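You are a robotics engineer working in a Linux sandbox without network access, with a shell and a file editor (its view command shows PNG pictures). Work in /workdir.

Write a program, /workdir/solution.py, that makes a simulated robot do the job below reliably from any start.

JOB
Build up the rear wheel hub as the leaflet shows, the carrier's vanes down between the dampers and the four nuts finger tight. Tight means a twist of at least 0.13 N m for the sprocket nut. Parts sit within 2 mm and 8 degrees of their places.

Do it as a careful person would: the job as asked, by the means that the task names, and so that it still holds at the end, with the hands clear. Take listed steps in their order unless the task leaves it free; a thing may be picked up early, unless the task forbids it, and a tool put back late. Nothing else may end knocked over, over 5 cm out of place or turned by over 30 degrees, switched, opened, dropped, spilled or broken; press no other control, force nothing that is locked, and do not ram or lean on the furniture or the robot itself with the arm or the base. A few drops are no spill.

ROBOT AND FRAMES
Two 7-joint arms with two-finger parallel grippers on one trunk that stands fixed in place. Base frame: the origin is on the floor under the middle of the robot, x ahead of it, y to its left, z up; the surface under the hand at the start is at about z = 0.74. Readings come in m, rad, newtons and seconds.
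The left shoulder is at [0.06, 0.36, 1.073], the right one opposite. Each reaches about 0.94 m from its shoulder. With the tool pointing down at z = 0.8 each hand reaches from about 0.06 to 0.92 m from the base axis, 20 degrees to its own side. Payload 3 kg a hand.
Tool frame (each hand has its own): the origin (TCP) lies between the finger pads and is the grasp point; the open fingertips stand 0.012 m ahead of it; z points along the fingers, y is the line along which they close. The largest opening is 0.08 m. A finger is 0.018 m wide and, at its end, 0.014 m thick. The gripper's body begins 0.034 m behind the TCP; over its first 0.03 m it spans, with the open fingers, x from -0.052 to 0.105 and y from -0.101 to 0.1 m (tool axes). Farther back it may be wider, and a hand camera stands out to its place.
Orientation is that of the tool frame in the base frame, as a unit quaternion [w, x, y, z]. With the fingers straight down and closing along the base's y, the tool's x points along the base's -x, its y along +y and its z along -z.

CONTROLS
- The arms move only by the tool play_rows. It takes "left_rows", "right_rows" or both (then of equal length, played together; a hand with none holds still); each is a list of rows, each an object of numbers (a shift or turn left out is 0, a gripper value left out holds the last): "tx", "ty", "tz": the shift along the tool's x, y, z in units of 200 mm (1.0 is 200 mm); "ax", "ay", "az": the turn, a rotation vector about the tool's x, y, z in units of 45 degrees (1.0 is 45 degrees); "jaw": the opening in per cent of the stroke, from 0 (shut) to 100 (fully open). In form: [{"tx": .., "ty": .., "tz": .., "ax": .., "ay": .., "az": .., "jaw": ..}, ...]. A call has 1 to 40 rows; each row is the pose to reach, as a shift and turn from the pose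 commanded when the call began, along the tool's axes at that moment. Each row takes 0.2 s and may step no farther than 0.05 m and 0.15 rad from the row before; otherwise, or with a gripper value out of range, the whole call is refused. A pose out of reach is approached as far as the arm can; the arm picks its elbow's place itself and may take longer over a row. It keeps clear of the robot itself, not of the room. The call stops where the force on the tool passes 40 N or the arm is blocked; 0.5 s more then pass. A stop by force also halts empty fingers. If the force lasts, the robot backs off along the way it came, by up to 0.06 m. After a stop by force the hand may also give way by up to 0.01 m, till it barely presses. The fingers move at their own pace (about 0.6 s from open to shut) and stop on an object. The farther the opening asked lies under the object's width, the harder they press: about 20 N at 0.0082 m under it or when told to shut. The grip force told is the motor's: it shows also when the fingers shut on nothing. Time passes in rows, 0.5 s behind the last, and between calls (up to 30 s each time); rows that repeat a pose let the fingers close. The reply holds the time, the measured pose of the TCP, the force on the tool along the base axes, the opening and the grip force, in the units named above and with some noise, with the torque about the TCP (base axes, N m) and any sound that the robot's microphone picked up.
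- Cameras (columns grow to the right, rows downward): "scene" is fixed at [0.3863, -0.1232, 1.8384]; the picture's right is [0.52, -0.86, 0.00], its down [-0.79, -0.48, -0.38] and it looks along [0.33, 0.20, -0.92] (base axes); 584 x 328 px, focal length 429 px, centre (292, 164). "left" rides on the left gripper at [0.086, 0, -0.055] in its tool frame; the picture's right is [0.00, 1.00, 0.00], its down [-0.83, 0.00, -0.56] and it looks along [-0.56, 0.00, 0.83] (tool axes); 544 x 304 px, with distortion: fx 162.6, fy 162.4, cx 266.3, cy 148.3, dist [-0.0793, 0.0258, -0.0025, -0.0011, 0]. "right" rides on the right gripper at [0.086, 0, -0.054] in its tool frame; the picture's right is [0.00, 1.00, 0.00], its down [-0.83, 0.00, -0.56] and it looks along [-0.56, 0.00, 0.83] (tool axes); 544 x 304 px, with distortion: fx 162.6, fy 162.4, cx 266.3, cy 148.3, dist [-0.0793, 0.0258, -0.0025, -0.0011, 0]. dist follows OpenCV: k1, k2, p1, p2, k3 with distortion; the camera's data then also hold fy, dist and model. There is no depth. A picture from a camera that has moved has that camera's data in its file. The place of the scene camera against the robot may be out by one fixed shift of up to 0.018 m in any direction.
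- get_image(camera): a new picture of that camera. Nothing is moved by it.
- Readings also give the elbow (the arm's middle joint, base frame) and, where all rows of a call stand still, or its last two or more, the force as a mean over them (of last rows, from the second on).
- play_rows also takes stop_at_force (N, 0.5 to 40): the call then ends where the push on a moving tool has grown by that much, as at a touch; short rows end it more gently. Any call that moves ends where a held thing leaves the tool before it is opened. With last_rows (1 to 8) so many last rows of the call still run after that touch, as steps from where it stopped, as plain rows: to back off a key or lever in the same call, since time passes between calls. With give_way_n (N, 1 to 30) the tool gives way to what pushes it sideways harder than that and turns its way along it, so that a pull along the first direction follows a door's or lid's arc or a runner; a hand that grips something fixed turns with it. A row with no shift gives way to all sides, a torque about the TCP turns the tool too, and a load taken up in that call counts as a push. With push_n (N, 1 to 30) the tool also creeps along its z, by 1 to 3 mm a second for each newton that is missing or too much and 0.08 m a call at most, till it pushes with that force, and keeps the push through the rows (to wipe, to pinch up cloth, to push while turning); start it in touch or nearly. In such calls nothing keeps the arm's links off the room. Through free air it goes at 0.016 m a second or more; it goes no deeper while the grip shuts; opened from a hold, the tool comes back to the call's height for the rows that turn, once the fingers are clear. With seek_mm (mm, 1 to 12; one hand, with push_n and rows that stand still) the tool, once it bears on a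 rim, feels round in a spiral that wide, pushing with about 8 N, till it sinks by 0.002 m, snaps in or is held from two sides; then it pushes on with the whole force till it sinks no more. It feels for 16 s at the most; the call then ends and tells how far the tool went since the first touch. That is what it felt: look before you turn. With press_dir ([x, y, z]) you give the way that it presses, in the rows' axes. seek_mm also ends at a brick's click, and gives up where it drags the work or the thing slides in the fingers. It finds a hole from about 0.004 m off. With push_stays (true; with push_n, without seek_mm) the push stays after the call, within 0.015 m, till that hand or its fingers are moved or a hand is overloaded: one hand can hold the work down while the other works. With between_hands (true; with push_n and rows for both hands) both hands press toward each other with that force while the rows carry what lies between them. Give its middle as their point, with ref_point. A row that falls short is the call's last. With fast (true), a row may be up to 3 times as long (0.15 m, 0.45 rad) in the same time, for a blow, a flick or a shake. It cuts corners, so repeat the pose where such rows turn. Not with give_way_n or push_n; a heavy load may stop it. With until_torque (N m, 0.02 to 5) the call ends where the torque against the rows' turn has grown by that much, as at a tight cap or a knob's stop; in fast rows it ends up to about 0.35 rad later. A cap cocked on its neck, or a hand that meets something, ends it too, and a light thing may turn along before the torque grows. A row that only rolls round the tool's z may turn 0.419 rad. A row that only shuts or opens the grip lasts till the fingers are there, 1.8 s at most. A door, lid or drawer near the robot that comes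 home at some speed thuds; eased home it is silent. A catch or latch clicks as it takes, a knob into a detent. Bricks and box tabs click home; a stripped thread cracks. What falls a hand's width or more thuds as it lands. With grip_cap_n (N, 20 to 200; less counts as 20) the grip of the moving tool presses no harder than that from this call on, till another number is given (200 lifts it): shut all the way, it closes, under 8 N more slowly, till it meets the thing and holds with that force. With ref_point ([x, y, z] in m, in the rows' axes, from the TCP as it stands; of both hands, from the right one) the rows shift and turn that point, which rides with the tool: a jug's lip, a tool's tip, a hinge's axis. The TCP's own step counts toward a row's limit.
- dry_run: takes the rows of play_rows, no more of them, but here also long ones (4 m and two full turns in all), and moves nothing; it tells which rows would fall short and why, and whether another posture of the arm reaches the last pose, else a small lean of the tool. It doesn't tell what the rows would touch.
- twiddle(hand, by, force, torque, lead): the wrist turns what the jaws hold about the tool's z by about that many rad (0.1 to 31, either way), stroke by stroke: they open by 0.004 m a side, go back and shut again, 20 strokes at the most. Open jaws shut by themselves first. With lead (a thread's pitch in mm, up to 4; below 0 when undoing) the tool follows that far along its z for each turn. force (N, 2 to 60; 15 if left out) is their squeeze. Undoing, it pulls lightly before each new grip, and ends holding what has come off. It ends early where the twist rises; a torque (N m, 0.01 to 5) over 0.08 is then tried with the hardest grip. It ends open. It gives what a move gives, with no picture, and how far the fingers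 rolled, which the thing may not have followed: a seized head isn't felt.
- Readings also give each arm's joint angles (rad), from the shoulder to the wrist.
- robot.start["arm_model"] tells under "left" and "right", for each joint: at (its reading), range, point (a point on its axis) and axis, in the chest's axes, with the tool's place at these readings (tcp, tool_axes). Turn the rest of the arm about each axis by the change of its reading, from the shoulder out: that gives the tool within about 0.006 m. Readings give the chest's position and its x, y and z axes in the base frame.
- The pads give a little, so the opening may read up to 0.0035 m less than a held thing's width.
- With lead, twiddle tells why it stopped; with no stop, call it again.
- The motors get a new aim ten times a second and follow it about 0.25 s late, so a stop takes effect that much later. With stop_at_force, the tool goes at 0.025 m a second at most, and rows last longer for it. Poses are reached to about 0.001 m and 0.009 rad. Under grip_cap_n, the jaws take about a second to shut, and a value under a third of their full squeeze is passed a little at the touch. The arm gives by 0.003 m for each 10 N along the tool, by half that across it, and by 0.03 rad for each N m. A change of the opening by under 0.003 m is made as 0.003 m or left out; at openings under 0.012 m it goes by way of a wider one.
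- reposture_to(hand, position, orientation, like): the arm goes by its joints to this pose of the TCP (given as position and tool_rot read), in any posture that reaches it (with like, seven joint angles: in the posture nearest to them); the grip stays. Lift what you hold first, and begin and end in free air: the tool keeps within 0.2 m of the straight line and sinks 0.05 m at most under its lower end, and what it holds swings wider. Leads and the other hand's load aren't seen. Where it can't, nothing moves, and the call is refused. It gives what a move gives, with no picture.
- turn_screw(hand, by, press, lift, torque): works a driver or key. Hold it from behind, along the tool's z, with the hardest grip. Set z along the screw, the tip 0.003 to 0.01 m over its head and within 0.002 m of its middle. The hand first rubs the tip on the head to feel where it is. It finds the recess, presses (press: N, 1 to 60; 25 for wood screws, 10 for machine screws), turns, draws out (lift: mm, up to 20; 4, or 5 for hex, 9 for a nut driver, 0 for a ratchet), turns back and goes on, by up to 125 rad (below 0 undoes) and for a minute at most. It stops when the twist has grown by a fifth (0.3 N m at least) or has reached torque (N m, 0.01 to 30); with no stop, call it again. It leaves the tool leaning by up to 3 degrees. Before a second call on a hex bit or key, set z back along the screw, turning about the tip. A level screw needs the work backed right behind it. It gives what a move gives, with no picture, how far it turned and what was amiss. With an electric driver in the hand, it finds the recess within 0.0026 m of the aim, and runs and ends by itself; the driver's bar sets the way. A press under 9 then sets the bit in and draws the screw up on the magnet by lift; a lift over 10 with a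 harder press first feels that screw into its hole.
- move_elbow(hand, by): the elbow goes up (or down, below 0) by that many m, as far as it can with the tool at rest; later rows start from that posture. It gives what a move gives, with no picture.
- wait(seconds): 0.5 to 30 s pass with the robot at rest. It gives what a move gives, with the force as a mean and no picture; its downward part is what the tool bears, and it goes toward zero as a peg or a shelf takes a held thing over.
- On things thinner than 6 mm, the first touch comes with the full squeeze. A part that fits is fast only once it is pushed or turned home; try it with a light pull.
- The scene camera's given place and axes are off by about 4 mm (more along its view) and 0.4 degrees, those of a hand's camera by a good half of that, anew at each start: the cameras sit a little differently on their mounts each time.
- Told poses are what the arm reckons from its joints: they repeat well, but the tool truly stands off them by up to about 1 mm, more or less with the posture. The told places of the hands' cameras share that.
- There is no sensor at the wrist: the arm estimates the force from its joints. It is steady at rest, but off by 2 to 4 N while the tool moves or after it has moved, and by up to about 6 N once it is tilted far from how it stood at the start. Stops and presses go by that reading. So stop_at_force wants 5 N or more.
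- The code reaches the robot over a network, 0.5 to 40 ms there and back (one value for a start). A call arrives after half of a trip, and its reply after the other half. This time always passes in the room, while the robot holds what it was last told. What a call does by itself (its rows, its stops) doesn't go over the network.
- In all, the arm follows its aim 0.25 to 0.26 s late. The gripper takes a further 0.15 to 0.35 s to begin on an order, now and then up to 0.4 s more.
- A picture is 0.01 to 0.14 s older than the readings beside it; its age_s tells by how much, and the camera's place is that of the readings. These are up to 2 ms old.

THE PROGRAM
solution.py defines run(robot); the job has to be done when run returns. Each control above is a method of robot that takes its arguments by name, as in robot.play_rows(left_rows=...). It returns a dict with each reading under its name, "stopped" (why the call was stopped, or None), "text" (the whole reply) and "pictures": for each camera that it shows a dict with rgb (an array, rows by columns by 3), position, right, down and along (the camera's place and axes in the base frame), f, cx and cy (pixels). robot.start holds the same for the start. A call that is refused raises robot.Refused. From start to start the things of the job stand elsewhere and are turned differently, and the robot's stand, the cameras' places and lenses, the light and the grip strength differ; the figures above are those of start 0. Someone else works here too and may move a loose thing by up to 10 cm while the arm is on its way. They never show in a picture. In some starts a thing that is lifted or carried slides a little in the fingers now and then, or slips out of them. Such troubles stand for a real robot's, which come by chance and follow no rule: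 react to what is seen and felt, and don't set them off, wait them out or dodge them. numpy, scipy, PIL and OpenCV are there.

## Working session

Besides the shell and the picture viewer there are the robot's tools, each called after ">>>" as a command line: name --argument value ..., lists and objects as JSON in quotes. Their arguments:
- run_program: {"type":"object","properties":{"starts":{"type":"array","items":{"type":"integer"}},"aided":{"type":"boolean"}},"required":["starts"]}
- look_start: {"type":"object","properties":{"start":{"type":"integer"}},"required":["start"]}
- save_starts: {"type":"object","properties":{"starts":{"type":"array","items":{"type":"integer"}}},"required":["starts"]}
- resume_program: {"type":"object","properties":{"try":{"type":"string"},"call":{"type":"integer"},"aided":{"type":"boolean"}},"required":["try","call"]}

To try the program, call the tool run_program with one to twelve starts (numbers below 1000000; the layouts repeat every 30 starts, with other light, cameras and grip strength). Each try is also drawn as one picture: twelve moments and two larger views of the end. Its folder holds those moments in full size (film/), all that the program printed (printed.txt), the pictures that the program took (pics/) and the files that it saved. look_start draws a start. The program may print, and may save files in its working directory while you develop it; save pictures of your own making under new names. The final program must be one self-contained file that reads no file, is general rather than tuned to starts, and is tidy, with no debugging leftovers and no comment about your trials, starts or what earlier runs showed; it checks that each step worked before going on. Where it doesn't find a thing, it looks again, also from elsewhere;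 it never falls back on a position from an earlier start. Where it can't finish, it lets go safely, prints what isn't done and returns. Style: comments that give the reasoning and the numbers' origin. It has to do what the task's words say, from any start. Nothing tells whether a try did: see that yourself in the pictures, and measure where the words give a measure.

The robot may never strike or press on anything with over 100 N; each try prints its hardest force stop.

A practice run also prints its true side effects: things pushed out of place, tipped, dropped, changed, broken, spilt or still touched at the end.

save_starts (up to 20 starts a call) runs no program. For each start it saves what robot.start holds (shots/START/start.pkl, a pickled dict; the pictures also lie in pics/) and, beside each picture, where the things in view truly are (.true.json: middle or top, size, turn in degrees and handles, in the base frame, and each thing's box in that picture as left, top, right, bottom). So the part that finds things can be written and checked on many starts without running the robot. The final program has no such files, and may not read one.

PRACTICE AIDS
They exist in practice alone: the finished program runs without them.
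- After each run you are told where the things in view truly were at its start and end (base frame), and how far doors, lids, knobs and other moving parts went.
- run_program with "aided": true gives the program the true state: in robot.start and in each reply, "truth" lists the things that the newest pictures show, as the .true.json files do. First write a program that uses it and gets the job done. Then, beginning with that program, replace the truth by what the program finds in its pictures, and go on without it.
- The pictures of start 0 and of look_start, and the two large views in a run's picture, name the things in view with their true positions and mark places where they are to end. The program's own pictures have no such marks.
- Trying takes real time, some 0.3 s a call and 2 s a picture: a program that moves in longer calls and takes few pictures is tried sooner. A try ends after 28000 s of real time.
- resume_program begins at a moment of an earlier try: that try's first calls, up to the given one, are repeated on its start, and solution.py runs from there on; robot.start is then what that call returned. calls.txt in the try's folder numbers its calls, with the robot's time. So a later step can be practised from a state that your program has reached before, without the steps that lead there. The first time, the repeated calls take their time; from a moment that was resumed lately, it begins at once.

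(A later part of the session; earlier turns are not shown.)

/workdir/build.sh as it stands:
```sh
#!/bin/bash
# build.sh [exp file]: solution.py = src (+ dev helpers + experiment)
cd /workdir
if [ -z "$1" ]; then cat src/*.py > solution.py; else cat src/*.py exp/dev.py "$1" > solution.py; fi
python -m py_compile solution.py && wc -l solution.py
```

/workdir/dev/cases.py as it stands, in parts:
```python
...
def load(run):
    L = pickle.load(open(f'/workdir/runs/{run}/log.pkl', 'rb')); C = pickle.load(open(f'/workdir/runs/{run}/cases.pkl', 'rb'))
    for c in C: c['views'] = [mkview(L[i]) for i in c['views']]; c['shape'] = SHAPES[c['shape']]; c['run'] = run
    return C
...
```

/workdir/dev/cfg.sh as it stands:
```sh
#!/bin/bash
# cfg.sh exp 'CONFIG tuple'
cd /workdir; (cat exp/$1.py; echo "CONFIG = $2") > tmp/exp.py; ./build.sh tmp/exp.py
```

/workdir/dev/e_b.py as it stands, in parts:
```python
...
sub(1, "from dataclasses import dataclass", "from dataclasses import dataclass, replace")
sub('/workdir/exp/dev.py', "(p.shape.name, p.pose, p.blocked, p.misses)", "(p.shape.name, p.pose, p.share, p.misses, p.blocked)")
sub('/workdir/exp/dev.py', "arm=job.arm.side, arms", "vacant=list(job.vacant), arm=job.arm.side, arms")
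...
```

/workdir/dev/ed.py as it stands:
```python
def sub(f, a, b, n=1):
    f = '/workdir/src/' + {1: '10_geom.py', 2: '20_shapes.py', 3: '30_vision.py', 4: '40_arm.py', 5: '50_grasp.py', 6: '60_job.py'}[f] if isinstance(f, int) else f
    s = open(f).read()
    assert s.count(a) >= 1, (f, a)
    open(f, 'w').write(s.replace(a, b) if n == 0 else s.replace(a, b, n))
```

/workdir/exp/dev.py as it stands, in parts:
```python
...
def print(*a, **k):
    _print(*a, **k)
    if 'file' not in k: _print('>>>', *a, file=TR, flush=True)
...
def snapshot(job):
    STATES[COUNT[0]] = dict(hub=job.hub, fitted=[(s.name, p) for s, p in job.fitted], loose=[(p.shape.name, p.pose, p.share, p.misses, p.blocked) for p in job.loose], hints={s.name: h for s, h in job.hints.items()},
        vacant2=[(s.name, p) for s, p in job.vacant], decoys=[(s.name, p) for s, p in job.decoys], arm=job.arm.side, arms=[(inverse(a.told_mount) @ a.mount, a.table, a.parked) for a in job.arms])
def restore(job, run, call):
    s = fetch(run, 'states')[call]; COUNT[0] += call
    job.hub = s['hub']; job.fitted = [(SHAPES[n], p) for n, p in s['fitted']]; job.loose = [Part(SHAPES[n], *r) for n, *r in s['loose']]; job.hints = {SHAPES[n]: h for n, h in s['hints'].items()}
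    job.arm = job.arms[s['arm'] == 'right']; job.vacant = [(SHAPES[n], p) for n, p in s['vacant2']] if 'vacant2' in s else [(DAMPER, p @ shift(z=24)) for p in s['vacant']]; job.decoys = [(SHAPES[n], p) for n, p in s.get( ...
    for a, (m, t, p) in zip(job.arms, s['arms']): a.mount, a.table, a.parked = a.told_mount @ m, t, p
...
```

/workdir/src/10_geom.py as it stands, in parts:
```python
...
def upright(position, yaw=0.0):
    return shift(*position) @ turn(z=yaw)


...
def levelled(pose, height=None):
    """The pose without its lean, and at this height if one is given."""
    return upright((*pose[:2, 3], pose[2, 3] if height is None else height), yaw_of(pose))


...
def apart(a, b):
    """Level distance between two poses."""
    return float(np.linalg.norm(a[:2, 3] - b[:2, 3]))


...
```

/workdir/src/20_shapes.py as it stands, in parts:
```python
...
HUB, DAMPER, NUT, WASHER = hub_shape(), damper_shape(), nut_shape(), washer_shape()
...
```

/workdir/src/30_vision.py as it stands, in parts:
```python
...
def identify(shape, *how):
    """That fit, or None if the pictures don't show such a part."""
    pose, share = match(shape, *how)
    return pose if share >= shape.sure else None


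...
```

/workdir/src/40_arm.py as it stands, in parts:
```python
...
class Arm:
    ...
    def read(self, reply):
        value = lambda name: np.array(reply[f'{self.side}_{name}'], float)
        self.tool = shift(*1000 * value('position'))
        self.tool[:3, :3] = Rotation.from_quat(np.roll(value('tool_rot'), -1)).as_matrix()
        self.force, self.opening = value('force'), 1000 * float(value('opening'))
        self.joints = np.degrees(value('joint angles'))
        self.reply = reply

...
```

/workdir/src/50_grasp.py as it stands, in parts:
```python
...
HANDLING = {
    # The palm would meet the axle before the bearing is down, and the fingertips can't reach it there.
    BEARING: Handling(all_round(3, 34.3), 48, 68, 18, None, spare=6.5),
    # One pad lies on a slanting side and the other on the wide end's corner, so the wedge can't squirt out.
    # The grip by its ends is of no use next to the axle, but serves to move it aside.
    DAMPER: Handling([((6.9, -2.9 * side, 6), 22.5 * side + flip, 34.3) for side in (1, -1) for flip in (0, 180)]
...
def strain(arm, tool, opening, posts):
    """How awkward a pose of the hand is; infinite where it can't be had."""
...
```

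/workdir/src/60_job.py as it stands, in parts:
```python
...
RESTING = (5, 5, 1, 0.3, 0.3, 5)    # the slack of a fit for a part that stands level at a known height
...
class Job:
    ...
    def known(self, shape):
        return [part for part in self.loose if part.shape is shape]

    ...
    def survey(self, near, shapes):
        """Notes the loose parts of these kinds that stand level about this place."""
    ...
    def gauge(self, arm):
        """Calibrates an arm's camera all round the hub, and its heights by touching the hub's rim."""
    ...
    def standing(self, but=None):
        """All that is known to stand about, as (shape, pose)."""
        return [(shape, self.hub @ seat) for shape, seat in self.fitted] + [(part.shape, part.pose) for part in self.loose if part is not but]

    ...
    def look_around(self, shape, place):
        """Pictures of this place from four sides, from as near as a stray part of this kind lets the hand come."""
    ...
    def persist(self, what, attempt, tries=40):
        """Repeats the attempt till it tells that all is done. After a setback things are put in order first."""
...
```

```bash
cd /workdir; d=runs/047_start67; sed -n '20,103p;155,228p' $d/trace.txt | cut -c1-200; ls $d $d/film | head -40; cat dev/views.py
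```

```text
>>> Trying again to fit a nut: DROP 108 at [714.  23. 850.]
  l c442 t734.7 n1 [714.8  22.5 859.3] y8.4 err [ 0.4 -0.1  0.3] F [0.4 1.8 0.4] op 10.0/0   
  l c443 t735.8 n3 [714.3  22.7 902.1] y8.4 err [-0.1  0.1 -0.2] F [0.5 0.5 1.3] op 10.0/0   
  l c444 t736.5 n1 [714.1  21.8 912.3] y8.4 err [-0.2 -0.9  0.2] F [-0.3  1.   2.1] op 10.0/0   
  l c445 t739.3 n11 [714.8  22.2 855.4] y62.7 err [ 0.2 -0.2  0.3] F [ 0.4 -0.1  0.7] op 79.5/0   
 look 3 look_around call 446
  l c447 t740.3 n2 [714.9  22.1 911.9] y62.7 err [ 0.2 -0.2 -0.2] F [-0.3  0.1  1.2] op 79.5/0   
  l c448 t744.0 n16 [714.7  21.9 868.3] y-27.1 err [ 0.1 -0.5 -0.3] F [-0.4  1.2  1.3] op 79.5/0   
 look 4 look_around call 449
  l c450 t745.1 n2 [714.7  21.9 911.7] y-27.1 err [ 0.1 -0.3 -0.4] F [0.6 0.  1.4] op 79.5/0   
  l c451 t749.0 n17 [714.6  22.  822.3] y-117.5 err [ 0.  -0.4 -0.3] F [0.9 1.3 0.8] op 79.5/0   
 look 5 look_around call 452
  l c453 t750.2 n3 [714.6  22.9 911.9] y-117.3 err [ 0.   0.7 -0.2] F [0.1 0.7 1.4] op 79.5/0   
  l c454 t754.0 n16 [714.1  22.6 868.8] y152.7 err [-0.5  0.2  0.2] F [-0.2  1.2  1.4] op 79.5/0   
 look 6 look_around call 455
   fit#15 nut tumbled 3 [737.  41. 746.] -> [735.6  39.7 746.1] lean 0 q 0.76
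  l c456 t766.8 n2 [714.   22.2 912. ] y152.7 err [-0.4 -0.3 -0.1] F [0.8 0.6 1.1] op 79.5/0   
  l c457 t771.3 n20 [726.9  32.5 912.5] y-47.2 err [ 0.  -0.1  0.4] F [-0.3  0.7  1.3] op 79.5/0   
  l c458 t775.7 n19 [735.8  40.  831.5] y64.7 err [0.2 0.3 0.2] F [-0.2  1.   1.5] op 79.5/0   
 look 7 look_around call 459
  l c460 t776.9 n3 [735.8  39.8 911.7] y64.7 err [ 0.1 -0.1 -0.4] F [0.3 0.6 0.4] op 79.5/0   
  l c461 t780.6 n16 [735.4  39.6 868.7] y-25.3 err [-0.2 -0.1  0.1] F [-0.3  0.9  1.9] op 79.5/0   
 look 8 look_around call 462
  l c463 t781.6 n2 [735.2  39.7 911.4] y-25.3 err [-0.3  0.  -0.7] F [-0.4  2.2 -0.5] op 79.5/0   
  l c464 t785.8 n18 [735.4  40.  811.6] y-115.3 err [-0.2  0.3  0. ] F [0.1 1.1 0.4] op 79.5/0   
 look 9 look_around call 465
  l c466 t787.2 n4 [736.   39.5 911.8] y-115.3 err [ 0.5 -0.4 -0.3] F [-0.3  1.6  1.9] op 79.5/0   
  l c467 t791.0 n16 [736.   39.1 868.6] y154.6 err [ 0.4 -0.6  0. ] F [-0.3  1.2  1.4] op 79.5/0   
 look 10 look_around call 468
   fit#27 nut tumbled 7 [736.  40. 746.] -> [735.6  39.7 746. ] lean 1 q 0.86
  l c469 t796.5 n2 [736.   40.2 902. ] y154.6 err [ 0.2  0.8 -0.3] F [-0.1  0.9  0.9] op 79.5/0   
  l c470 t802.0 n21 [649.1 -55.8 902.6] y-43.3 err [0.1 0.2 0.3] F [-0.5  1.2  1.1] op 79.5/0   
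  l c471 t803.3 n4 [645.1 -60.  902.3] y-35.6 err [ 0.2  0.5 -0. ] F [-0.2  1.3  1.1] op 79.5/0   
 look 11 check_hub call 472
   fit#28 sprocket see_hub [11] [644.43 -60.82 829.99] yaw 93.55 lean [-0.02  0.14] q 0.76
== fit nut [54.  0. 37.] call 472 real 74 loose hub0 bea0 dam0 car0 spr0 was0 nut4 col1
>>> Trying again to fit a nut: the nut lies awkwardly
  l c473 t804.3 n1 [645.  -60.  902.3] y-35.6 err [0.  0.2 0. ] F [-0.3  1.3  1.1] op 79.5/0   
  l c474 t805.2 n2 [645.  -60.  902.3] y-35.6 err [ 0.   0.2 -0. ] F [-0.3  1.4  1.1] op 79.5/0   
  l c475 t806.1 n1 [644.9 -59.6 912.3] y-35.6 err [-0.1  0.5  0.2] F [-0.3  0.9  0.8] op 79.5/0   
  l c476 t810.3 n18 [735.5  39.5 831.1] y64.7 err [-0.  -0.2 -0.2] F [-2.   2.8  1. ] op 79.5/0   
 look 12 look_around call 477
  l c478 t811.6 n3 [735.1  39.8 911.6] y64.6 err [-0.4  0.2 -0.5] F [-0.8  0.9  1.8] op 79.5/0   
  l c479 t816.1 n16 [735.4  40.2 869.5] y-25.2 err [-0.1  0.5  0.9] F [0.  2.2 1.6] op 79.5/0   
 look 13 look_around call 480
  l c481 t817.1 n2 [736.3  39.5 911.8] y-25.2 err [ 0.8 -0.5 -0.3] F [-0.6  2.   0. ] op 79.5/0   
  l c482 t821.3 n18 [736.3  39.4 812.2] y-115.4 err [ 0.8 -0.3  0.6] F [0.2 0.4 0.6] op 79.5/0   
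 look 14 look_around call 483
  l c484 t822.7 n4 [736.3  39.1 912.5] y-115.4 err [ 0.4 -0.5  0.4] F [-0.6  0.7  1.3] op 79.5/0   
  l c485 t826.4 n16 [735.5  39.4 868.4] y154.3 err [-0.  -0.3 -0.2] F [-0.4  1.   1.3] op 79.5/0   
 look 15 look_around call 486
   fit#39 nut tumbled 12 [736.  40. 746.] -> [735.6  39.7 745.8] lean 0 q 0.86
   rough plan cost 15.7 left [736.  42. 758.] yaw -102 lean 10 width 16.9 wide 33
  l c487 t842.0 n2 [735.7  39.3 912.3] y154.5 err [ 0.2 -0.3  0.2] F [-0.3  0.6  0.1] op 79.5/0   
  l c488 t846.4 n19 [736.   41.8 787.2] y-102.1 err [-0.   0.  -0.4] F [0.6 1.2 1.7] op 32.5/0   
  l c489 t849.5 n13 [736.3  41.6 753.6] y-102.1 err [ 0.3 -0.2  2. ] F [-2.   1.2  4.7] op 32.9/1 {'stop_at_force': 7}  
   lower -> 1.95
  l c490 t850.5 n2 [736.3  41.7 753.7] y-102.1 err [ 0.2  0.  -0.4] F [-0.5  0.7  1.4] op 32.5/0   
  l c491 t851.6 n1 [736.3  41.6 753.6] y-102.1 err [ 0.2 -0.1 -0.5] F [-0.5  0.6  1.1] op 16.6/23   
  l c492 t856.3 n19 [687.4 128.2 769.8] y-20.0 err [-0.5  0.2 -0.2] F [0.1 1.9 0.4] op 16.6/23   
  l c493 t857.6 n7 [687.7 128.1 765.1] y-19.5 err [-0.2  0.1 11.1] F [0.  1.9 1.5] op 16.6/23 {'stop_at_force': 7} stopped in row 4 (left hand): the force on the tool changed by as much as was asked; 
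  l c494 t858.7 n5 [687.6 128.  765.2] y-19.5 err [-0.3 -0.  11.2] F [-0.8  2.2  2.5] op 16.6/23 {'stop_at_force': 7} stopped in row 3 (left hand): the force on the tool changed by as much as was aske
   lower -> 11.19
  l c495 t859.9 n1 [687.7 128.1 765.4] y-19.5 err [-0.1  0.2  1.5] F [-0.5  2.6  1.4] op 28.3/0   
  l c496 t861.0 n1 [687.8 128.5 765.1] y-19.5 err [-0.   0.6  1.2] F [0.6 4.  1.8] op 37.8/0   
  l c497 t862.8 n6 [687.4 127.5 903.3] y-19.5 err [-0.4 -0.4  1. ] F [-0.1  2.4  0.2] op 38.4/0   
  l c498 t863.5 n1 [687.5 127.5 911.8] y-19.5 err [ 0.1 -0.  -0.3] F [-0.7  1.1  0.4] op 38.4/0   
  l c499 t867.5 n17 [689.1 126.6 816.4] y69.7 err [-0.4 -0.7 -0.2] F [-0.7 -0.3  0.8] op 79.6/0   
 look 16 look_around call 500
  l c501 t868.6 n3 [689.6 126.5 912.3] y69.7 err [ 0.3 -0.4  0.2] F [0.1 0.2 0.2] op 79.6/0   
  l c502 t872.6 n17 [689.5 127.6 822.8] y-20.5 err [0.  0.3 0.2] F [0.5 0.4 1.2] op 79.6/0   
 look 17 look_around call 503
  l c504 t873.8 n3 [689.2 127.1 911.9] y-20.4 err [-0.3 -0.4 -0.2] F [0.2 0.5 1.2] op 79.6/0   
  l c505 t878.0 n18 [689.2 126.9 803.1] y-110.1 err [-0.3 -0.4  0. ] F [-0.7  0.1  0.8] op 79.6/0   
 look 18 look_around call 506
  l c507 t879.4 n4 [688.8 127.  911.7] y-110.1 err [-0.5 -0.1 -0.4] F [-1.5  0.6  0.8] op 79.6/0   
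  l c508 t883.3 n17 [689.8 127.  822.2] y159.6 err [ 0.3 -0.3 -0.4] F [-0.6  0.4  2.2] op 79.6/0   
 look 19 look_around call 509
   fit#50 nut tumbled 16 [688. 120. 749.] -> [687.2 119.4 750.1] lean 1 q 0.95
  l c510 t898.7 n3 [689.2 127.1 902. ] y159.6 err [-0.5 -0.  -0.3] F [-0.1  1.3  0.2] op 79.6/0   
  l c511 t904.1 n24 [644.5 -61.2 901.8] y-35.7 err [ 0.1 -0.3 -0.5] F [-0.8  2.2  1.4] op 79.6/0   
 look 20 check_hub call 512
   fit#51 sprocket see_hub [20] [644.36 -60.75 830.06] yaw 93.67 lean [-0.01  0.14] q 0.78
== fit nut [54.  0. 37.] call 512 real 165 loose hub0 bea0 dam0 car0 spr0 was0 nut4 col1
 look 30 look_around call 547
  l c548 t991.7 n3 [676.3  49.1 911.9] y-116.8 err [ 0.4  0.1 -0.2] F [-0.3  1.8  1.9] op 79.6/0   
  l c549 t995.2 n15 [675.5  49.  884.1] y153.2 err [-0.3  0.1  0.8] F [0.  1.5 1.4] op 79.6/0   
 look 31 look_around call 550
   fit#142 nut tumbled 28 [676.  49. 749.] -> [675.8  48.9 749.4] lean 87 q 0.66
   rough plan cost 52.0 left [674.  56. 770.] yaw -74 lean 20 width 19.7 wide 33
  l c551 t1001.4 n1 [675.7  49.  912.2] y153.2 err [0.1 0.  0.1] F [-0.5  0.5  1.4] op 79.6/0   
  l c552 t1006.5 n23 [674.3  56.  800. ] y-74.5 err [ 0.5 -0.1 -0. ] F [0.1 1.9 0.7] op 32.5/0   
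  l c553 t1009.7 n13 [673.9  56.4 764.1] y-74.5 err [0.1 0.3 0.1] F [-0.1  1.6  1.5] op 32.5/0 {'stop_at_force': 7}  
   lower -> 0.05
  l c554 t1011.0 n1 [674.   57.3 766.8] y-74.5 err [0.2 1.1 2.7] F [-1.6  4.   7.2] op 0.0/16   
>>> Trying again to fit a nut: the grip on the nut is 0.0 wide
  l c555 t1012.4 n1 [674.   57.4 766.9] y-74.5 err [0.2 1.2 2.8] F [-0.7  1.3  1.5] op 10.0/0   
  l c556 t1014.1 n6 [673.6  56.3 902.5] y-74.3 err [-0.2  0.1  0.2] F [0.1 1.8 1.2] op 10.0/0   
  l c557 t1014.9 n1 [673.1  56.5 911.5] y-74.3 err [-0.6  0.2 -0.6] F [0.3 1.7 0.7] op 10.0/0   
  l c558 t1019.8 n22 [676.2  49.1 854.8] y63.3 err [ 0.4  0.2 -0.3] F [-0.3  0.7  0.9] op 80.0/0   
 look 32 look_around call 559
  l c560 t1020.8 n2 [675.8  49.7 912.6] y63.3 err [-0.2  0.7  0.5] F [-1.1  0.9  1.4] op 80.0/0   
  l c561 t1024.4 n15 [675.6  49.5 883.9] y-26.6 err [-0.2  0.6  0.6] F [-0.1  0.2  1.5] op 80.0/0   
 look 33 look_around call 562
  l c563 t1025.2 n1 [675.7  48.7 911.9] y-26.7 err [-0.  -0.4 -0.2] F [-0.2  1.   0.5] op 80.0/0   
  l c564 t1029.2 n17 [675.6  48.9 822.1] y-117.1 err [-0.2  0.  -0.5] F [-0.1  1.2  1.4] op 80.0/0   
 look 34 look_around call 565
  l c566 t1030.4 n3 [675.2  48.5 911.2] y-117.1 err [-0.5 -0.4 -0.9] F [0.  0.6 0.6] op 80.0/0   
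  l c567 t1033.9 n15 [675.5  48.3 883.1] y153.3 err [-0.3 -0.6 -0.2] F [-0.3  1.3  0.9] op 80.0/0   
 look 35 look_around call 568
   fit#153 nut tumbled 32 [760. 145. 749.] -> [760.6 144.9 750.4] lean 75 q 0.86
  l c569 t1049.9 n1 [676.   48.8 911.9] y153.3 err [ 0.3  0.2 -0.2] F [-0.2  0.5 -0.2] op 80.0/0   
  l c570 t1054.4 n20 [724.2 104.1 911.6] y-46.6 err [-0.   0.5 -0.5] F [-0.3  0.5  0.6] op 80.0/0   
  l c571 t1059.2 n21 [760.4 144.9 803.3] y72.9 err [-0.2  0.   0.2] F [0.4 0.4 0.6] op 80.0/0   
 look 36 look_around call 572
  l c573 t1060.6 n4 [760.5 144.7 911.6] y72.9 err [ 0.  -0.2 -0.5] F [0.8 0.6 1.2] op 80.0/0   
  l c574 t1064.7 n18 [760.8 144.9 802.9] y-17.1 err [ 0.2  0.  -0.2] F [-0.1  1.7  1.7] op 80.0/0   
 look 37 look_around call 575
  l c576 t1066.2 n4 [761.2 145.3 911.8] y-17.1 err [ 0.5  0.4 -0.3] F [0.1 0.4 0.5] op 80.0/0   
  l c577 t1070.3 n18 [760.3 144.7 802.9] y-107.0 err [-0.3 -0.2 -0.2] F [0.3 1.1 2. ] op 80.0/0   
 look 38 look_around call 578
  l c579 t1071.7 n4 [760.4 144.8 911.9] y-107.0 err [-0.   0.  -0.2] F [-0.2  1.2  0.6] op 80.0/0   
  l c580 t1075.9 n18 [760.9 145.1 802.9] y162.9 err [ 0.3  0.2 -0.2] F [-1.2 -0.5  1.3] op 80.0/0   
 look 39 look_around call 581
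   fit#165 nut tumbled 36 [761. 145. 750.] -> [760.1 144.9 750.8] lean 77 q 0.67
   rough plan cost 29.9 left [758. 141. 762.] yaw 59 lean 20 width 16.9 wide 33
  l c582 t1088.4 n4 [761.2 144.8 911.7] y162.9 err [ 0.4 -0.2 -0.4] F [-0.3  1.1  0.2] op 80.0/0   
  l c583 t1093.1 n21 [759.8 142.9 912.6] y-33.5 err [0.8 0.2 0.5] F [0.6 1.2 0. ] op 33.1/0   
  l c584 t1097.3 n18 [758.  141.1 791.7] y59.4 err [-0.  -0.3 -0.4] F [-0.3  1.3  0.2] op 33.1/0   
  l c585 t1100.4 n13 [758.6 141.  758.7] y59.3 err [ 0.6 -0.4  2.6] F [-1.4  2.7  6.3] op 32.5/0 {'stop_at_force': 7}  
   lower -> 2.59
  l c586 t1101.4 n2 [758.5 141.1 758.8] y59.4 err [ 0.2 -0.1 -0.4] F [0.6 1.4 1.8] op 33.1/0   
  l c587 t1102.5 n1 [758.4 141.1 758.8] y59.4 err [ 0.1 -0.1 -0.4] F [0.4 1.7 1.4] op 16.5/23   
  l c588 t1107.2 n18 [696.8 211.8 775.3] y-8.1 err [-0.5  0.8 -0.7] F [0.7 0.  3.1] op 16.5/23   
  l c589 t1108.8 n7 [697.8 211.6 766. ] y-8.1 err [0.5 0.6 6. ] F [0.3 0.5 4.8] op 16.5/23 {'stop_at_force': 7} stopped in row 5 (left hand): the force on the tool changed by as much as was asked; the
  l c590 t1109.9 n3 [697.9 211.4 766. ] y-8.1 err [0.6 0.4 6. ] F [-0.1  0.4  5.2] op 16.5/23 {'stop_at_force': 7} stopped in row 3 (left hand): the force on the tool changed by as much as was asked; 
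   lower -> 6.01
  l c591 t1111.0 n1 [697.9 211.4 766. ] y-8.1 err [ 0.8 -0.1  2.3] F [-0.1  0.3  4.7] op 28.5/0   
  l c592 t1112.2 n1 [697.9 211.4 766. ] y-8.1 err [ 0.8 -0.1  2.3] F [-0.1  0.3  4.8] op 38.5/0   
  l c593 t1113.9 n6 [698.  211.  905.2] y-8.1 err [ 0.9 -0.5  2.9] F [-0.1  0.   2.5] op 38.5/0   
  l c594 t1114.7 n1 [698.2 211.1 911.9] y-8.1 err [ 0.3  0.  -0.2] F [ 0.4 -0.4  1.7] op 38.5/0   
  l c595 t1118.6 n17 [692.9 212.3 802.8] y76.9 err [ 0.2  0.2 -0.3] F [-0.6  0.6  1.5] op 80.0/0   
 look 40 look_around call 596
  l c597 t1120.0 n4 [692.9 211.9 912.4] y76.9 err [ 0.1 -0.3  0.3] F [-0.8 -0.1  0.1] op 80.0/0   
  l c598 t1124.2 n18 [692.8 212.5 802.4] y-13.1 err [ 0.1  0.4 -0.7] F [-0.4 -1.4  1.1] op 80.0/0   
 look 41 look_around call 599
  l c600 t1125.6 n4 [692.4 212.5 912.1] y-13.1 err [-0.3  0.1  0. ] F [-1.2  1.  -0.5] op 80.0/0   
  l c601 t1129.8 n18 [692.8 212.2 803.3] y-103.2 err [0.1 0.1 0.2] F [0.3 0.2 1.3] op 80.0/0   
 look 42 look_around call 602
  l c603 t1131.2 n4 [691.9 212.3 912. ] y-103.2 err [-0.8  0.1 -0.1] F [0.4 0.1 0.6] op 80.0/0   
  l c604 t1135.3 n18 [692.5 211.8 803.3] y166.9 err [-0.2 -0.3  0.2] F [0.3 1.4 0.9] op 80.0/0   
 look 43 look_around call 605
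   fit#176 nut tumbled 40 [689. 212. 749.] -> [688.6 212.6 750.1] lean 0 q 0.97
  l c606 t1149.3 n4 [692.1 211.9 902.1] y167.0 err [-0.5 -0.  -0.2] F [0.7 0.  0. ] op 80.0/0   
  l c607 t1154.5 n23 [643.6 -60.1 902.6] y-36.0 err [-0.8  0.7  0.3] F [0.4 0.8 0.7] op 80.0/0   
 look 44 check_hub call 608
   fit#177 sprocket see_hub [44] [644.41 -60.74 829.95] yaw 93.61 lean [-0.01  0.17] q 0.77
== fit nut [54.  0. 37.] call 608 real 390 loose hub0 bea0 dam0 car0 spr0 was0 nut4 col1
runs/047_start67:
calls.txt
film
film.png
fits.pkl
log.pkl
pics
printed.txt
solution.py
states.pkl
trace.txt

runs/047_start67/film:
00_713s.png
01_754s.png
02_796s.png
03_842s.png
04_899s.png
05_972s.png
06_1024s.png
07_1088s.png
08_1149s.png
09_1210s.png
10_1274s.png
11_1288s.png
# views.py run first count x y z [half] [fit# ...]: crops of logged pictures about a point
from cases import *
run = sys.argv[1]; L = pickle.load(open(f'/workdir/runs/{run}/log.pkl', 'rb')); F = pickle.load(open(f'/workdir/runs/{run}/fits.pkl', 'rb'))
i0, n = int(sys.argv[2]), int(sys.argv[3]); at = list(map(float, sys.argv[4:7])); half = int(sys.argv[7]) if len(sys.argv) > 7 else 70
draw = [(SHAPES[F[int(k)]['shape']], F[int(k)]['pose'], c) for k, c in zip(sys.argv[8:], ((255, 0, 0), (0, 255, 0), (255, 255, 0)))]
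T = [tile(mkview(L[i]), at, half, 300, draw) for i in range(i0, i0 + n)]
sheet([T[i:i + 4] for i in range(0, n, 4)])
```

```bash
cd /workdir/dev; python views.py 047_start67 16 4 720 150 750 130 && cp ../tmp/a.png ../tmp/b.png; python views.py 047_start67 32 8 720 120 750 130; python - <<'E'
import pickle, numpy as np
S=pickle.load(open('/workdir/runs/047_start67/states.pkl','rb'))
for k,s in S.items():
    print(k,[(n,np.round(p[:3,3]).tolist()) for n,p,*_ in s['loose'] if n=='nut'])
print([(n,np.round(p[:3,3]).tolist()) for n,p in s['vacant2']])
E
```

```text
429 [('nut', [763.0, 156.0, 756.0]), ('nut', [764.0, 275.0, 755.0]), ('nut', [763.0, 215.0, 756.0]), ('nut', [770.0, 343.0, 755.0])]
472 [('nut', [763.0, 156.0, 756.0]), ('nut', [763.0, 215.0, 756.0]), ('nut', [770.0, 343.0, 755.0]), ('nut', [736.0, 40.0, 752.0])]
512 [('nut', [763.0, 156.0, 756.0]), ('nut', [763.0, 215.0, 756.0]), ('nut', [770.0, 343.0, 755.0]), ('nut', [687.0, 119.0, 756.0])]
608 [('nut', [763.0, 156.0, 756.0]), ('nut', [763.0, 215.0, 756.0]), ('nut', [770.0, 343.0, 755.0]), ('nut', [689.0, 213.0, 756.0])]
[('damper', [627.0, 143.0, 769.0]), ('damper', [693.0, 365.0, 769.0]), ('damper', [628.0, 211.0, 769.0]), ('damper', [690.0, 127.0, 769.0]), ('damper', [627.0, 279.0, 769.0]), ('damper', [695.0, 211.0, 769.0]), ('damper', [679.0, 293.0, 769.0]), ('damper', [627.0, 347.0, 769.0]), ('nut', [763.0, 275.0, 756.0]), ('nut', [687.0, 120.0, 756.0])]
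```

View /workdir/tmp/a.png

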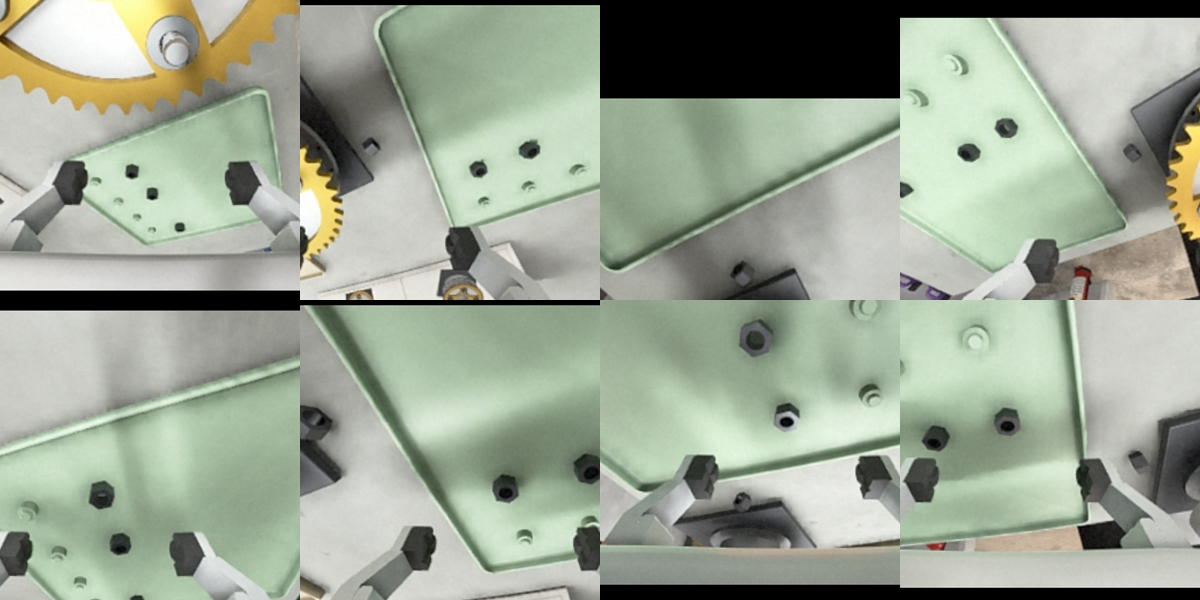

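View /workdir/tmp/b.png

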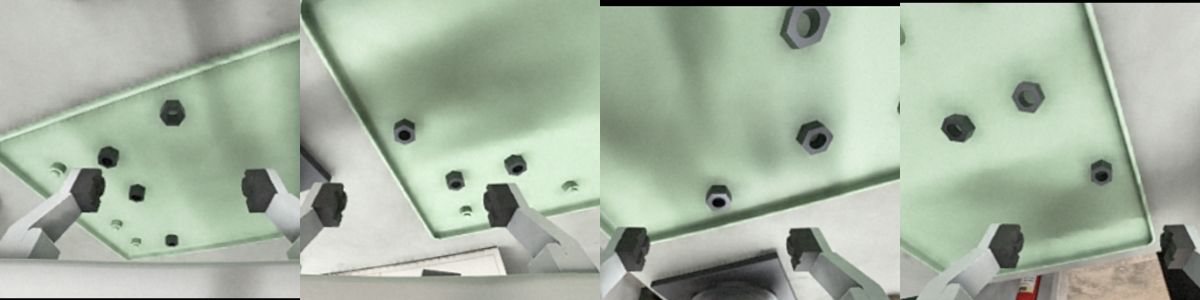

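```bash
cd /workdir/dev; cat > e_.py <<'E'
from ed import sub
sub(5, "for lean in range(-50, 41, 10) for short in (0, 5, 10)]", "for lean in range(-50, 41, 10) for short in np.arange(0, 6 + shape.depth / 4, 5)]")
sub(6, """        self.hints = {}         # for each kind of part, where one was last
""", """        self.trays = []         # about where their middles are
        self.hints = {}         # for each kind of part, where one was last
""")
sub(6, """        # The trays stand to either side of where the hub was.
        for arm in self.arms:
            self.persist('gauge the hub', lambda: self.gauge(arm))
            for x in (710, 810):
                self.survey((x, start + 280 * arm.sign), HANDLING)
        for shape in HANDLING:
            self.hints[shape] = 740, start + (280 if shape in (DAMPER, WASHER, NUT) else -280)
""", """        self.trays = [(740, start + 280 * arm.sign) for arm in self.arms]     # to either side of where the hub was
        self.hints = {shape: self.trays[shape not in (DAMPER, WASHER, NUT)] for shape in HANDLING}
        for arm, (x, y) in zip(self.arms, self.trays):
            self.persist('gauge the hub', lambda: self.gauge(arm))
            self.survey((x - 30, y), HANDLING)
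            self.survey((x + 70, y), HANDLING)
""")
sub(6, """        spots.sort(key=lambda spot: apart(spot[1], part.pose) + 3 * max(0.0, 220 - apart(spot[1], self.hub)))
""", """        # In the middle of a tray the fingers are clear of its rim and of the hub.
        spots.sort(key=lambda spot: apart(spot[1], part.pose) + 2 * min(math.dist(spot[1][:2, 3], tray) for tray in self.trays))
""")
sub(6, """            for kind, pose in spots[:2]:
""", """            for rank, (kind, pose) in enumerate(spots[:2]):
""")
sub(6, """                    options.append((strain(arm, tool, HANDLING[shape].wide, posts) + askew / 3 + max(0.0, askew - 40), tool))
""", """                    options.append((strain(arm, tool, HANDLING[shape].wide, posts) + 3 * rank + askew / 3 + max(0.0, askew - 40), tool))
""")
sub(6, """        near = [(kind, pose) for kind, pose in self.standing() if math.dist(pose[:2, 3], place[:2]) < 170 + kind.radius]
""", """        views, fits = self.look_around(shape, place), [(upright((*place[:2], self.arm.table)), 0.0)]
        for part in self.known(shape):      # one that has been nudged must not be taken for the stray
            if math.dist(part.pose[:2, 3], place[:2]) < 150:
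                pose = identify(shape, [part.pose], views, 12, RESTING)
                part.pose = part.pose if pose is None else levelled(pose)
        near = [(kind, pose) for kind, pose in self.standing() if math.dist(pose[:2, 3], place[:2]) < 170 + kind.radius]
""")
sub(6, """        views, fits = self.look_around(shape, place), [(upright((*place[:2], tray)), 0.0)]
""", "")
E
python e_.py; cd ..
python - <<'E'
s=open('/workdir/exp/dev.py').read()
s=s.replace("arm=job.arm.side, arms=","trays=job.trays, arm=job.arm.side, arms=")
s=s.replace("    job.arm = job.arms[s['arm'] == 'right'];","    job.trays = s.get('trays', [(740, job.hub[1, 3] + 280), (740, job.hub[1, 3] - 280)])\n    job.arm = job.arms[s['arm'] == 'right'];")
open('/workdir/exp/dev.py','w').write(s)
E
dev/cfg.sh slips "'037_start67', 427, dict(nut=[108, 100, None, 45]), 'nut'"
```

```text
1781 solution.py
```

>>> resume_program --try "037_start67" --call 427

```text
start 67: the program ran to its end; ended at 1501 s after 380 calls; force stops 0; side effects: none; picture: runs/048_start67/film.png
truly, at the start (base frame, m): rear wheel hub middle [0.842, -0.056, 0.803], turned -85.0 degrees; wheel bearing middle [0.657, -0.385, 0.751], turned 124.0 degrees; rubber damper middle [0.627, 0.347, 0.756], turned 0.0 degrees; rubber damper middle [0.627, 0.279, 0.756], turned -6.0 degrees; rubber damper middle [0.627, 0.211, 0.756], turned 7.0 degrees; rubber damper middle [0.627, 0.143, 0.756], turned -2.0 degrees; rubber damper middle [0.693, 0.365, 0.756], turned -138.0 degrees; rubber damper middle [0.679, 0.293, 0.756], turned -21.0 degrees; rubber damper middle [0.695, 0.211, 0.756], turned 7.0 degrees; rubber damper middle [0.69, 0.128, 0.756], turned -65.0 degrees; sprocket carrier middle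 [0.656, -0.236, 0.767], turned -90.0 degrees; gold sprocket middle [0.786, -0.367, 0.767], turned -90.0 degrees; steel washer middle [0.825, 0.335, 0.753], turned -90.0 degrees; steel washer middle [0.825, 0.275, 0.753], turned -90.0 degrees; steel washer middle [0.825, 0.215, 0.753], turned -90.0 degrees; steel washer middle [0.825, 0.155, 0.753], turned -90.0 degrees
truly, at the end (base frame, m): rear wheel hub middle [0.644, -0.061, 0.803], turned -86.0 degrees; rubber damper middle [0.604, -0.08, 0.804], turned -154.0 degrees; rubber damper middle [0.63, -0.103, 0.804], turned -108.0 degrees; rubber damper middle [0.663, -0.101, 0.804], turned -64.0 degrees; sprocket carrier middle [0.644, -0.061, 0.823], turned -87.0 degrees; gold sprocket middle [0.644, -0.062, 0.827], turned 2.0 degrees; steel washer middle [0.698, -0.059, 0.831], turned -99.0 degrees; steel washer middle [0.641, -0.008, 0.831], turned -118.0 degrees; steel washer middle [0.59, -0.065, 0.831], turned -109.0 degrees; steel washer middle [0.647, -0.115, 0.831], turned -99.0 degrees; blue axle collar middle [0.82, -0.21, 0.751], turned -90.0 degrees; sprocket nut middle [0.698, -0.059, 0.838], turned 14.0 degrees; sprocket nut middle [0.733, 0.042, 0.745], turned -75.0 degrees; sprocket nut middle [0.641, -0.007, 0.838], turned -14.0 degrees; sprocket nut middle [0.668, 0.059, 0.745], turned 71.0 degrees; beige sprocket tray middle [0.73, -0.31, 0.755], turned -90.0 degrees
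Trying again to fit a nut: DROP 108 at [720.  49. 828.]
Trying again to fit a nut: DROP 100 at [722.  40. 837.]
Trying again to fit a nut: the grip on the nut is 0.0 wide
Trying again to fit a nut: DROP 45 at [669.  29. 854.]
real 850 s, sim 1501 s, 807 calls, 60 looks
```

```bash
cd /workdir; d=$(ls -d runs/048*); echo $d; grep -n -E '>>>|== fit|tumbled|rough plan|lower ->|Trying|passed its limit|locate|Stopped|examine' $d/trace.txt | cut -c1-200 | head -150; cat $d/printed.txt | tail
```

```text
runs/048_start67
1:== fit nut [54.  0. 37.] call 429 real 3 loose hub0 bea0 dam0 car0 spr0 was0 nut4 col1
5:   fit#0 nut examine [0] [762.91 275.22 755.79] yaw -0.52 lean [ 0.   -0.01] q 0.97
6:   fit#1 nut examine [0] [763.85 275.16 753.67] yaw -0.88 lean [ 0.03 -0.01] q 0.95
9:   fit#2 nut examine [0, 1] [762.89 275.17 755.85] yaw 0.05 lean [-0.01 -0.02] q 0.97
10:   fit#3 nut examine [0, 1] [763.14 275.16 755.46] yaw 0.05 lean [-0.01 -0.01] q 0.97
12:   lower -> 0.45
20:>>> Trying again to fit a nut: DROP 108 at [720.  49. 828.]
35:   fit#5 nut locate [3, 4, 5, 6] [763.81 155.23 755.53] yaw -2.26 lean [0.01 0.02] q 0.88
36:   fit#16 nut tumbled 3 [720.  51. 746.] -> [720.3  49.1 745.8] lean 0 q 0.85
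42:== fit nut [54.  0. 37.] call 459 real 56 loose hub0 bea0 dam0 car0 spr0 was0 nut4 col1
45:   fit#18 nut examine [8] [763.12 215.42 755.91] yaw -0.18 lean [-0.02 -0.  ] q 0.97
46:   fit#19 nut examine [8] [764.01 215.41 753.69] yaw -0.30 lean [0.02 0.  ] q 0.97
49:   fit#20 nut examine [8, 9] [763.09 215.25 756.05] yaw 0.05 lean [-0.02 -0.01] q 0.98
50:   fit#21 nut examine [8, 9] [763.32 215.25 755.66] yaw 0.12 lean [-0.01 -0.01] q 0.98
52:   lower -> 0.35
60:>>> Trying again to fit a nut: DROP 100 at [722.  40. 837.]
75:   fit#23 nut locate [11, 12, 13, 14] [763.65 155.15 755.79] yaw -0.81 lean [-0.03  0.05] q 0.83
76:   fit#24 nut locate [11, 12, 13, 14] [720.1   49.15 751.66] yaw 11.47 lean [ 0.02 -0.03] q 0.72
77:   fit#35 nut tumbled 11 [725.  30. 752.] -> [725.3  29.8 750.8] lean 52 q 0.60
78:   fit#36 nut tumbled 11 [645. -60. 845.] -> [644.8 -57.7 849.7] lean 0 q 0.00
79:   fit#47 nut tumbled 11 [689.   6. 800.] -> [688.4   3.  805.8] lean 21 q 0.33
80:   fit#58 nut tumbled 11 [759. 142. 758.] -> [757.8 136.6 762.7] lean 89 q 0.21
81:   fit#69 nut tumbled 11 [677. 100. 746.] -> [673.8  97.1 749.2] lean 59 q 0.37
82:   fit#80 nut tumbled 11 [725.  30. 752.] -> [725.3  29.6 750.6] lean 52 q 0.57
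83:   fit#81 nut tumbled 11 [645. -60. 845.] -> [644.8 -57.7 849.7] lean 0 q 0.00
84:   fit#92 nut tumbled 11 [677. 100. 746.] -> [673.8  97.1 749.2] lean 59 q 0.37
85:   fit#103 nut tumbled 11 [791. 100. 746.] -> [791.7  98.1 746.2] lean 59 q 0.38
86:   fit#114 nut tumbled 11 [801. 100. 746.] -> [799.5  98.5 747.8] lean 48 q 0.31
100:   fit#126 nut tumbled 15 [725.  30. 751.] -> [725.4  29.7 750.8] lean 53 q 0.68
101:   rough plan cost 38.4 left [729.  34. 767.] yaw -128 lean 20 width 20.0 wide 33
106:   lower -> 4.27
109:>>> Trying again to fit a nut: the grip on the nut is 0.0 wide
125:   fit#127 nut locate [19, 20, 21, 22] [763.97 155.21 755.75] yaw -0.32 lean [0.02 0.04] q 0.88
126:   fit#128 nut locate [19, 20, 21, 22] [724.64  47.11 751.65] yaw 12.57 lean [-0.03 -0.01] q 0.84
127:   fit#139 nut tumbled 19 [724.  28. 749.] -> [723.3  28.  749.2] lean 89 q 0.55
128:   fit#150 nut tumbled 19 [680.  14. 821.] -> [673.7  11.2 819.8] lean 84 q 0.22
129:   fit#161 nut tumbled 19 [678. 100. 746.] -> [679.4  98.9 747. ] lean 55 q 0.38
130:   fit#172 nut tumbled 19 [706.  -6. 821.] -> [ 7.034e+02 -8.000e-01  8.204e+02] lean 80 q 0.21
131:   fit#183 nut tumbled 19 [660. 100. 746.] -> [662.6  98.7 746.8] lean 55 q 0.35
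132:   fit#194 nut tumbled 19 [678. 100. 746.] -> [679.4  98.9 747. ] lean 55 q 0.38
133:   fit#205 nut tumbled 19 [660. 100. 746.] -> [662.6  98.7 746.8] lean 55 q 0.35
134:   fit#216 nut tumbled 19 [728.  32. 746.] -> [724.4  28.3 749.7] lean 84 q 0.34
135:   fit#227 nut tumbled 19 [792.  98. 746.] -> [797.4  97.8 746.9] lean 59 q 0.43
136:   fit#228 nut tumbled 19 [644. -60. 845.] -> [643.6 -57.7 849.7] lean 0 q 0.00
150:   fit#240 nut tumbled 23 [723.  28. 749.] -> [723.4  28.5 749.3] lean 87 q 0.55
164:   fit#241 nut locate [27, 28, 29, 30] [763.55 155.34 755.8 ] yaw -0.05 lean [ 0.04 -0.  ] q 0.95
165:   fit#242 nut locate [27, 28, 29, 30] [724.26  47.33 751.63] yaw 12.61 lean [-0.04  0.03] q 0.92
166:   fit#253 nut tumbled 27 [826. 154. 749.] -> [826.  157.1 745.7] lean 85 q 0.38
167:   fit#264 nut tumbled 27 [722.  28. 746.] -> [723.1  28.3 749. ] lean 89 q 0.75
168:   fit#275 nut tumbled 27 [830. 102. 746.] -> [826.9 105.  746.9] lean 65 q 0.29
169:   fit#286 nut tumbled 27 [870. 112. 746.] -> [863.8 117.3 747.9] lean 65 q 0.29
170:   fit#297 nut tumbled 27 [856. 112. 755.] -> [858.3 110.9 753.7] lean 49 q 0.28
171:   fit#308 nut tumbled 27 [826. 154. 749.] -> [826.  157.1 745.7] lean 85 q 0.38
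172:   fit#319 nut tumbled 27 [830. 102. 746.] -> [826.9 105.  746.9] lean 65 q 0.29
173:   fit#330 nut tumbled 27 [724.  30. 746.] -> [723.1  28.3 749. ] lean 89 q 0.74
174:   fit#341 nut tumbled 27 [870. 112. 746.] -> [863.8 117.3 747.9] lean 65 q 0.29
175:   fit#352 nut tumbled 27 [856. 112. 755.] -> [858.3 110.9 753.7] lean 49 q 0.28
189:   fit#364 nut tumbled 31 [723.  28. 749.] -> [723.4  28.5 749.2] lean 87 q 0.58
190:   rough plan cost 104.1 left [728.  34. 758.] yaw 51 lean 40 width 19.7 wide 33
195:   lower -> 2.75
200:   lower -> 3.27
216:   fit#365 nut locate [35, 36, 37, 38] [762.98 155.13 755.59] yaw -0.02 lean [ 0. -0.] q 0.99
217:   fit#366 nut locate [35, 36, 37, 38] [769.59 343.29 755.69] yaw -21.92 lean [-0.03 -0.04] q 0.92
218:   fit#377 nut tumbled 35 [761. 217. 749.] -> [761.2 215.5 750.2] lean 1 q 0.97
223:== fit nut [54.  0. 37.] call 583 real 420 loose hub0 bea0 dam0 car0 spr0 was0 nut4 col1
226:   fit#379 nut examine [40] [769.09 343.19 755.87] yaw -22.02 lean [-0.01 -0.  ] q 0.85
227:   fit#380 nut examine [40] [769.99 342.73 753.05] yaw -22.05 lean [ 0.01 -0.02] q 0.75
230:   fit#381 nut examine [40, 41] [769.13 343.2  755.68] yaw -22.25 lean [-0.02  0.01] q 0.91
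231:   fit#382 nut examine [40, 41] [769.33 343.12 755.32] yaw -22.17 lean [-0.02  0.01] q 0.90
233:   lower -> -0.58
247:   lower -> 0.28
324:   lower -> 12.10
326:== fit nut [ 0. 54. 37.] call 674 real 594 loose hub0 bea0 dam0 car0 spr0 was0 nut3 col1
330:   fit#386 nut examine [44] [762.87 155.24 756.25] yaw -0.06 lean [-0.01 -0.  ] q 0.98
331:   fit#387 nut examine [44] [763.88 155.23 753.78] yaw -0.04 lean [ 0.01 -0.  ] q 0.98
334:   fit#388 nut examine [44, 45] [762.76 155.19 756.57] yaw 0.39 lean [-0.03 -0.  ] q 0.98
335:   fit#389 nut examine [44, 45] [763.03 155.19 756.15] yaw 0.47 lean [-0.02 -0.  ] q 0.98
337:   lower -> 0.03
345:>>> Trying again to fit a nut: DROP 45 at [669.  29. 854.]
360:   fit#391 nut locate [47, 48, 49, 50] [733.83  42.75 751.91] yaw 14.19 lean [-0.   -0.01] q 0.70
361:   fit#402 nut tumbled 47 [669.  61. 746.] -> [668.   59.8 746.2] lean 2 q 0.70
362:   fit#403 nut tumbled 47 [645. -61. 845.] -> [645.1 -60.6 849.7] lean 0 q 0.00
363:   fit#404 nut tumbled 47 [649. -61. 821.] -> [646.7 -63.1 823.3] lean 0 q 0.00
364:   fit#415 nut tumbled 47 [645. -37. 839.] -> [649.4 -34.8 840.8] lean 30 q 0.28
365:   fit#426 nut tumbled 47 [697. -53. 824.] -> [697.8 -55.7 833. ] lean 28 q 0.18
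366:   fit#427 nut tumbled 47 [645. -61. 845.] -> [645.1 -60.6 849.7] lean 0 q 0.00
367:   fit#438 nut tumbled 47 [669.  61. 746.] -> [668.   59.8 746.2] lean 2 q 0.70
368:   fit#449 nut tumbled 47 [697. -51. 824.] -> [694.9 -53.6 828.2] lean 89 q 0.08
369:   fit#460 nut tumbled 47 [739.  99. 746.] -> [739.3  98.3 745.6] lean 55 q 0.36
370:   fit#471 nut tumbled 47 [595. 113. 755.] -> [591.8 112.  754.8] lean 57 q 0.38
384:   fit#483 nut tumbled 51 [668.  60. 746.] -> [667.9  59.8 746.2] lean 1 q 0.76
390:== fit nut [ 0. 54. 37.] call 717 real 701 loose hub0 bea0 dam0 car0 spr0 was0 nut3 col1
393:   fit#485 nut examine [56] [761.02 215.44 756.18] yaw 14.31 lean [-0.02 -0.01] q 0.98
394:   fit#486 nut examine [56] [761.94 215.66 753.82] yaw 14.50 lean [ 0.02 -0.  ] q 0.95
397:   fit#487 nut examine [56, 57] [760.99 215.39 756.2 ] yaw 14.61 lean [-0.04 -0.02] q 0.98
398:   fit#488 nut examine [56, 57] [761.23 215.45 755.81] yaw 14.62 lean [-0.03 -0.01] q 0.97
400:   lower -> -0.40
411:   lower -> 0.32
488:   lower -> 11.90
492:>>> real 850 s, sim 1501 s, 807 calls, 60 looks
Trying again to fit a nut: DROP 108 at [720.  49. 828.]
Trying again to fit a nut: DROP 100 at [722.  40. 837.]
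Trying again to fit a nut: the grip on the nut is 0.0 wide
Trying again to fit a nut: DROP 45 at [669.  29. 854.]
real 850 s, sim 1501 s, 807 calls, 60 looks
```

```bash
cd /workdir; cp -r src src_048; ./build.sh exp/none.py
```

```text
1743 solution.py
```

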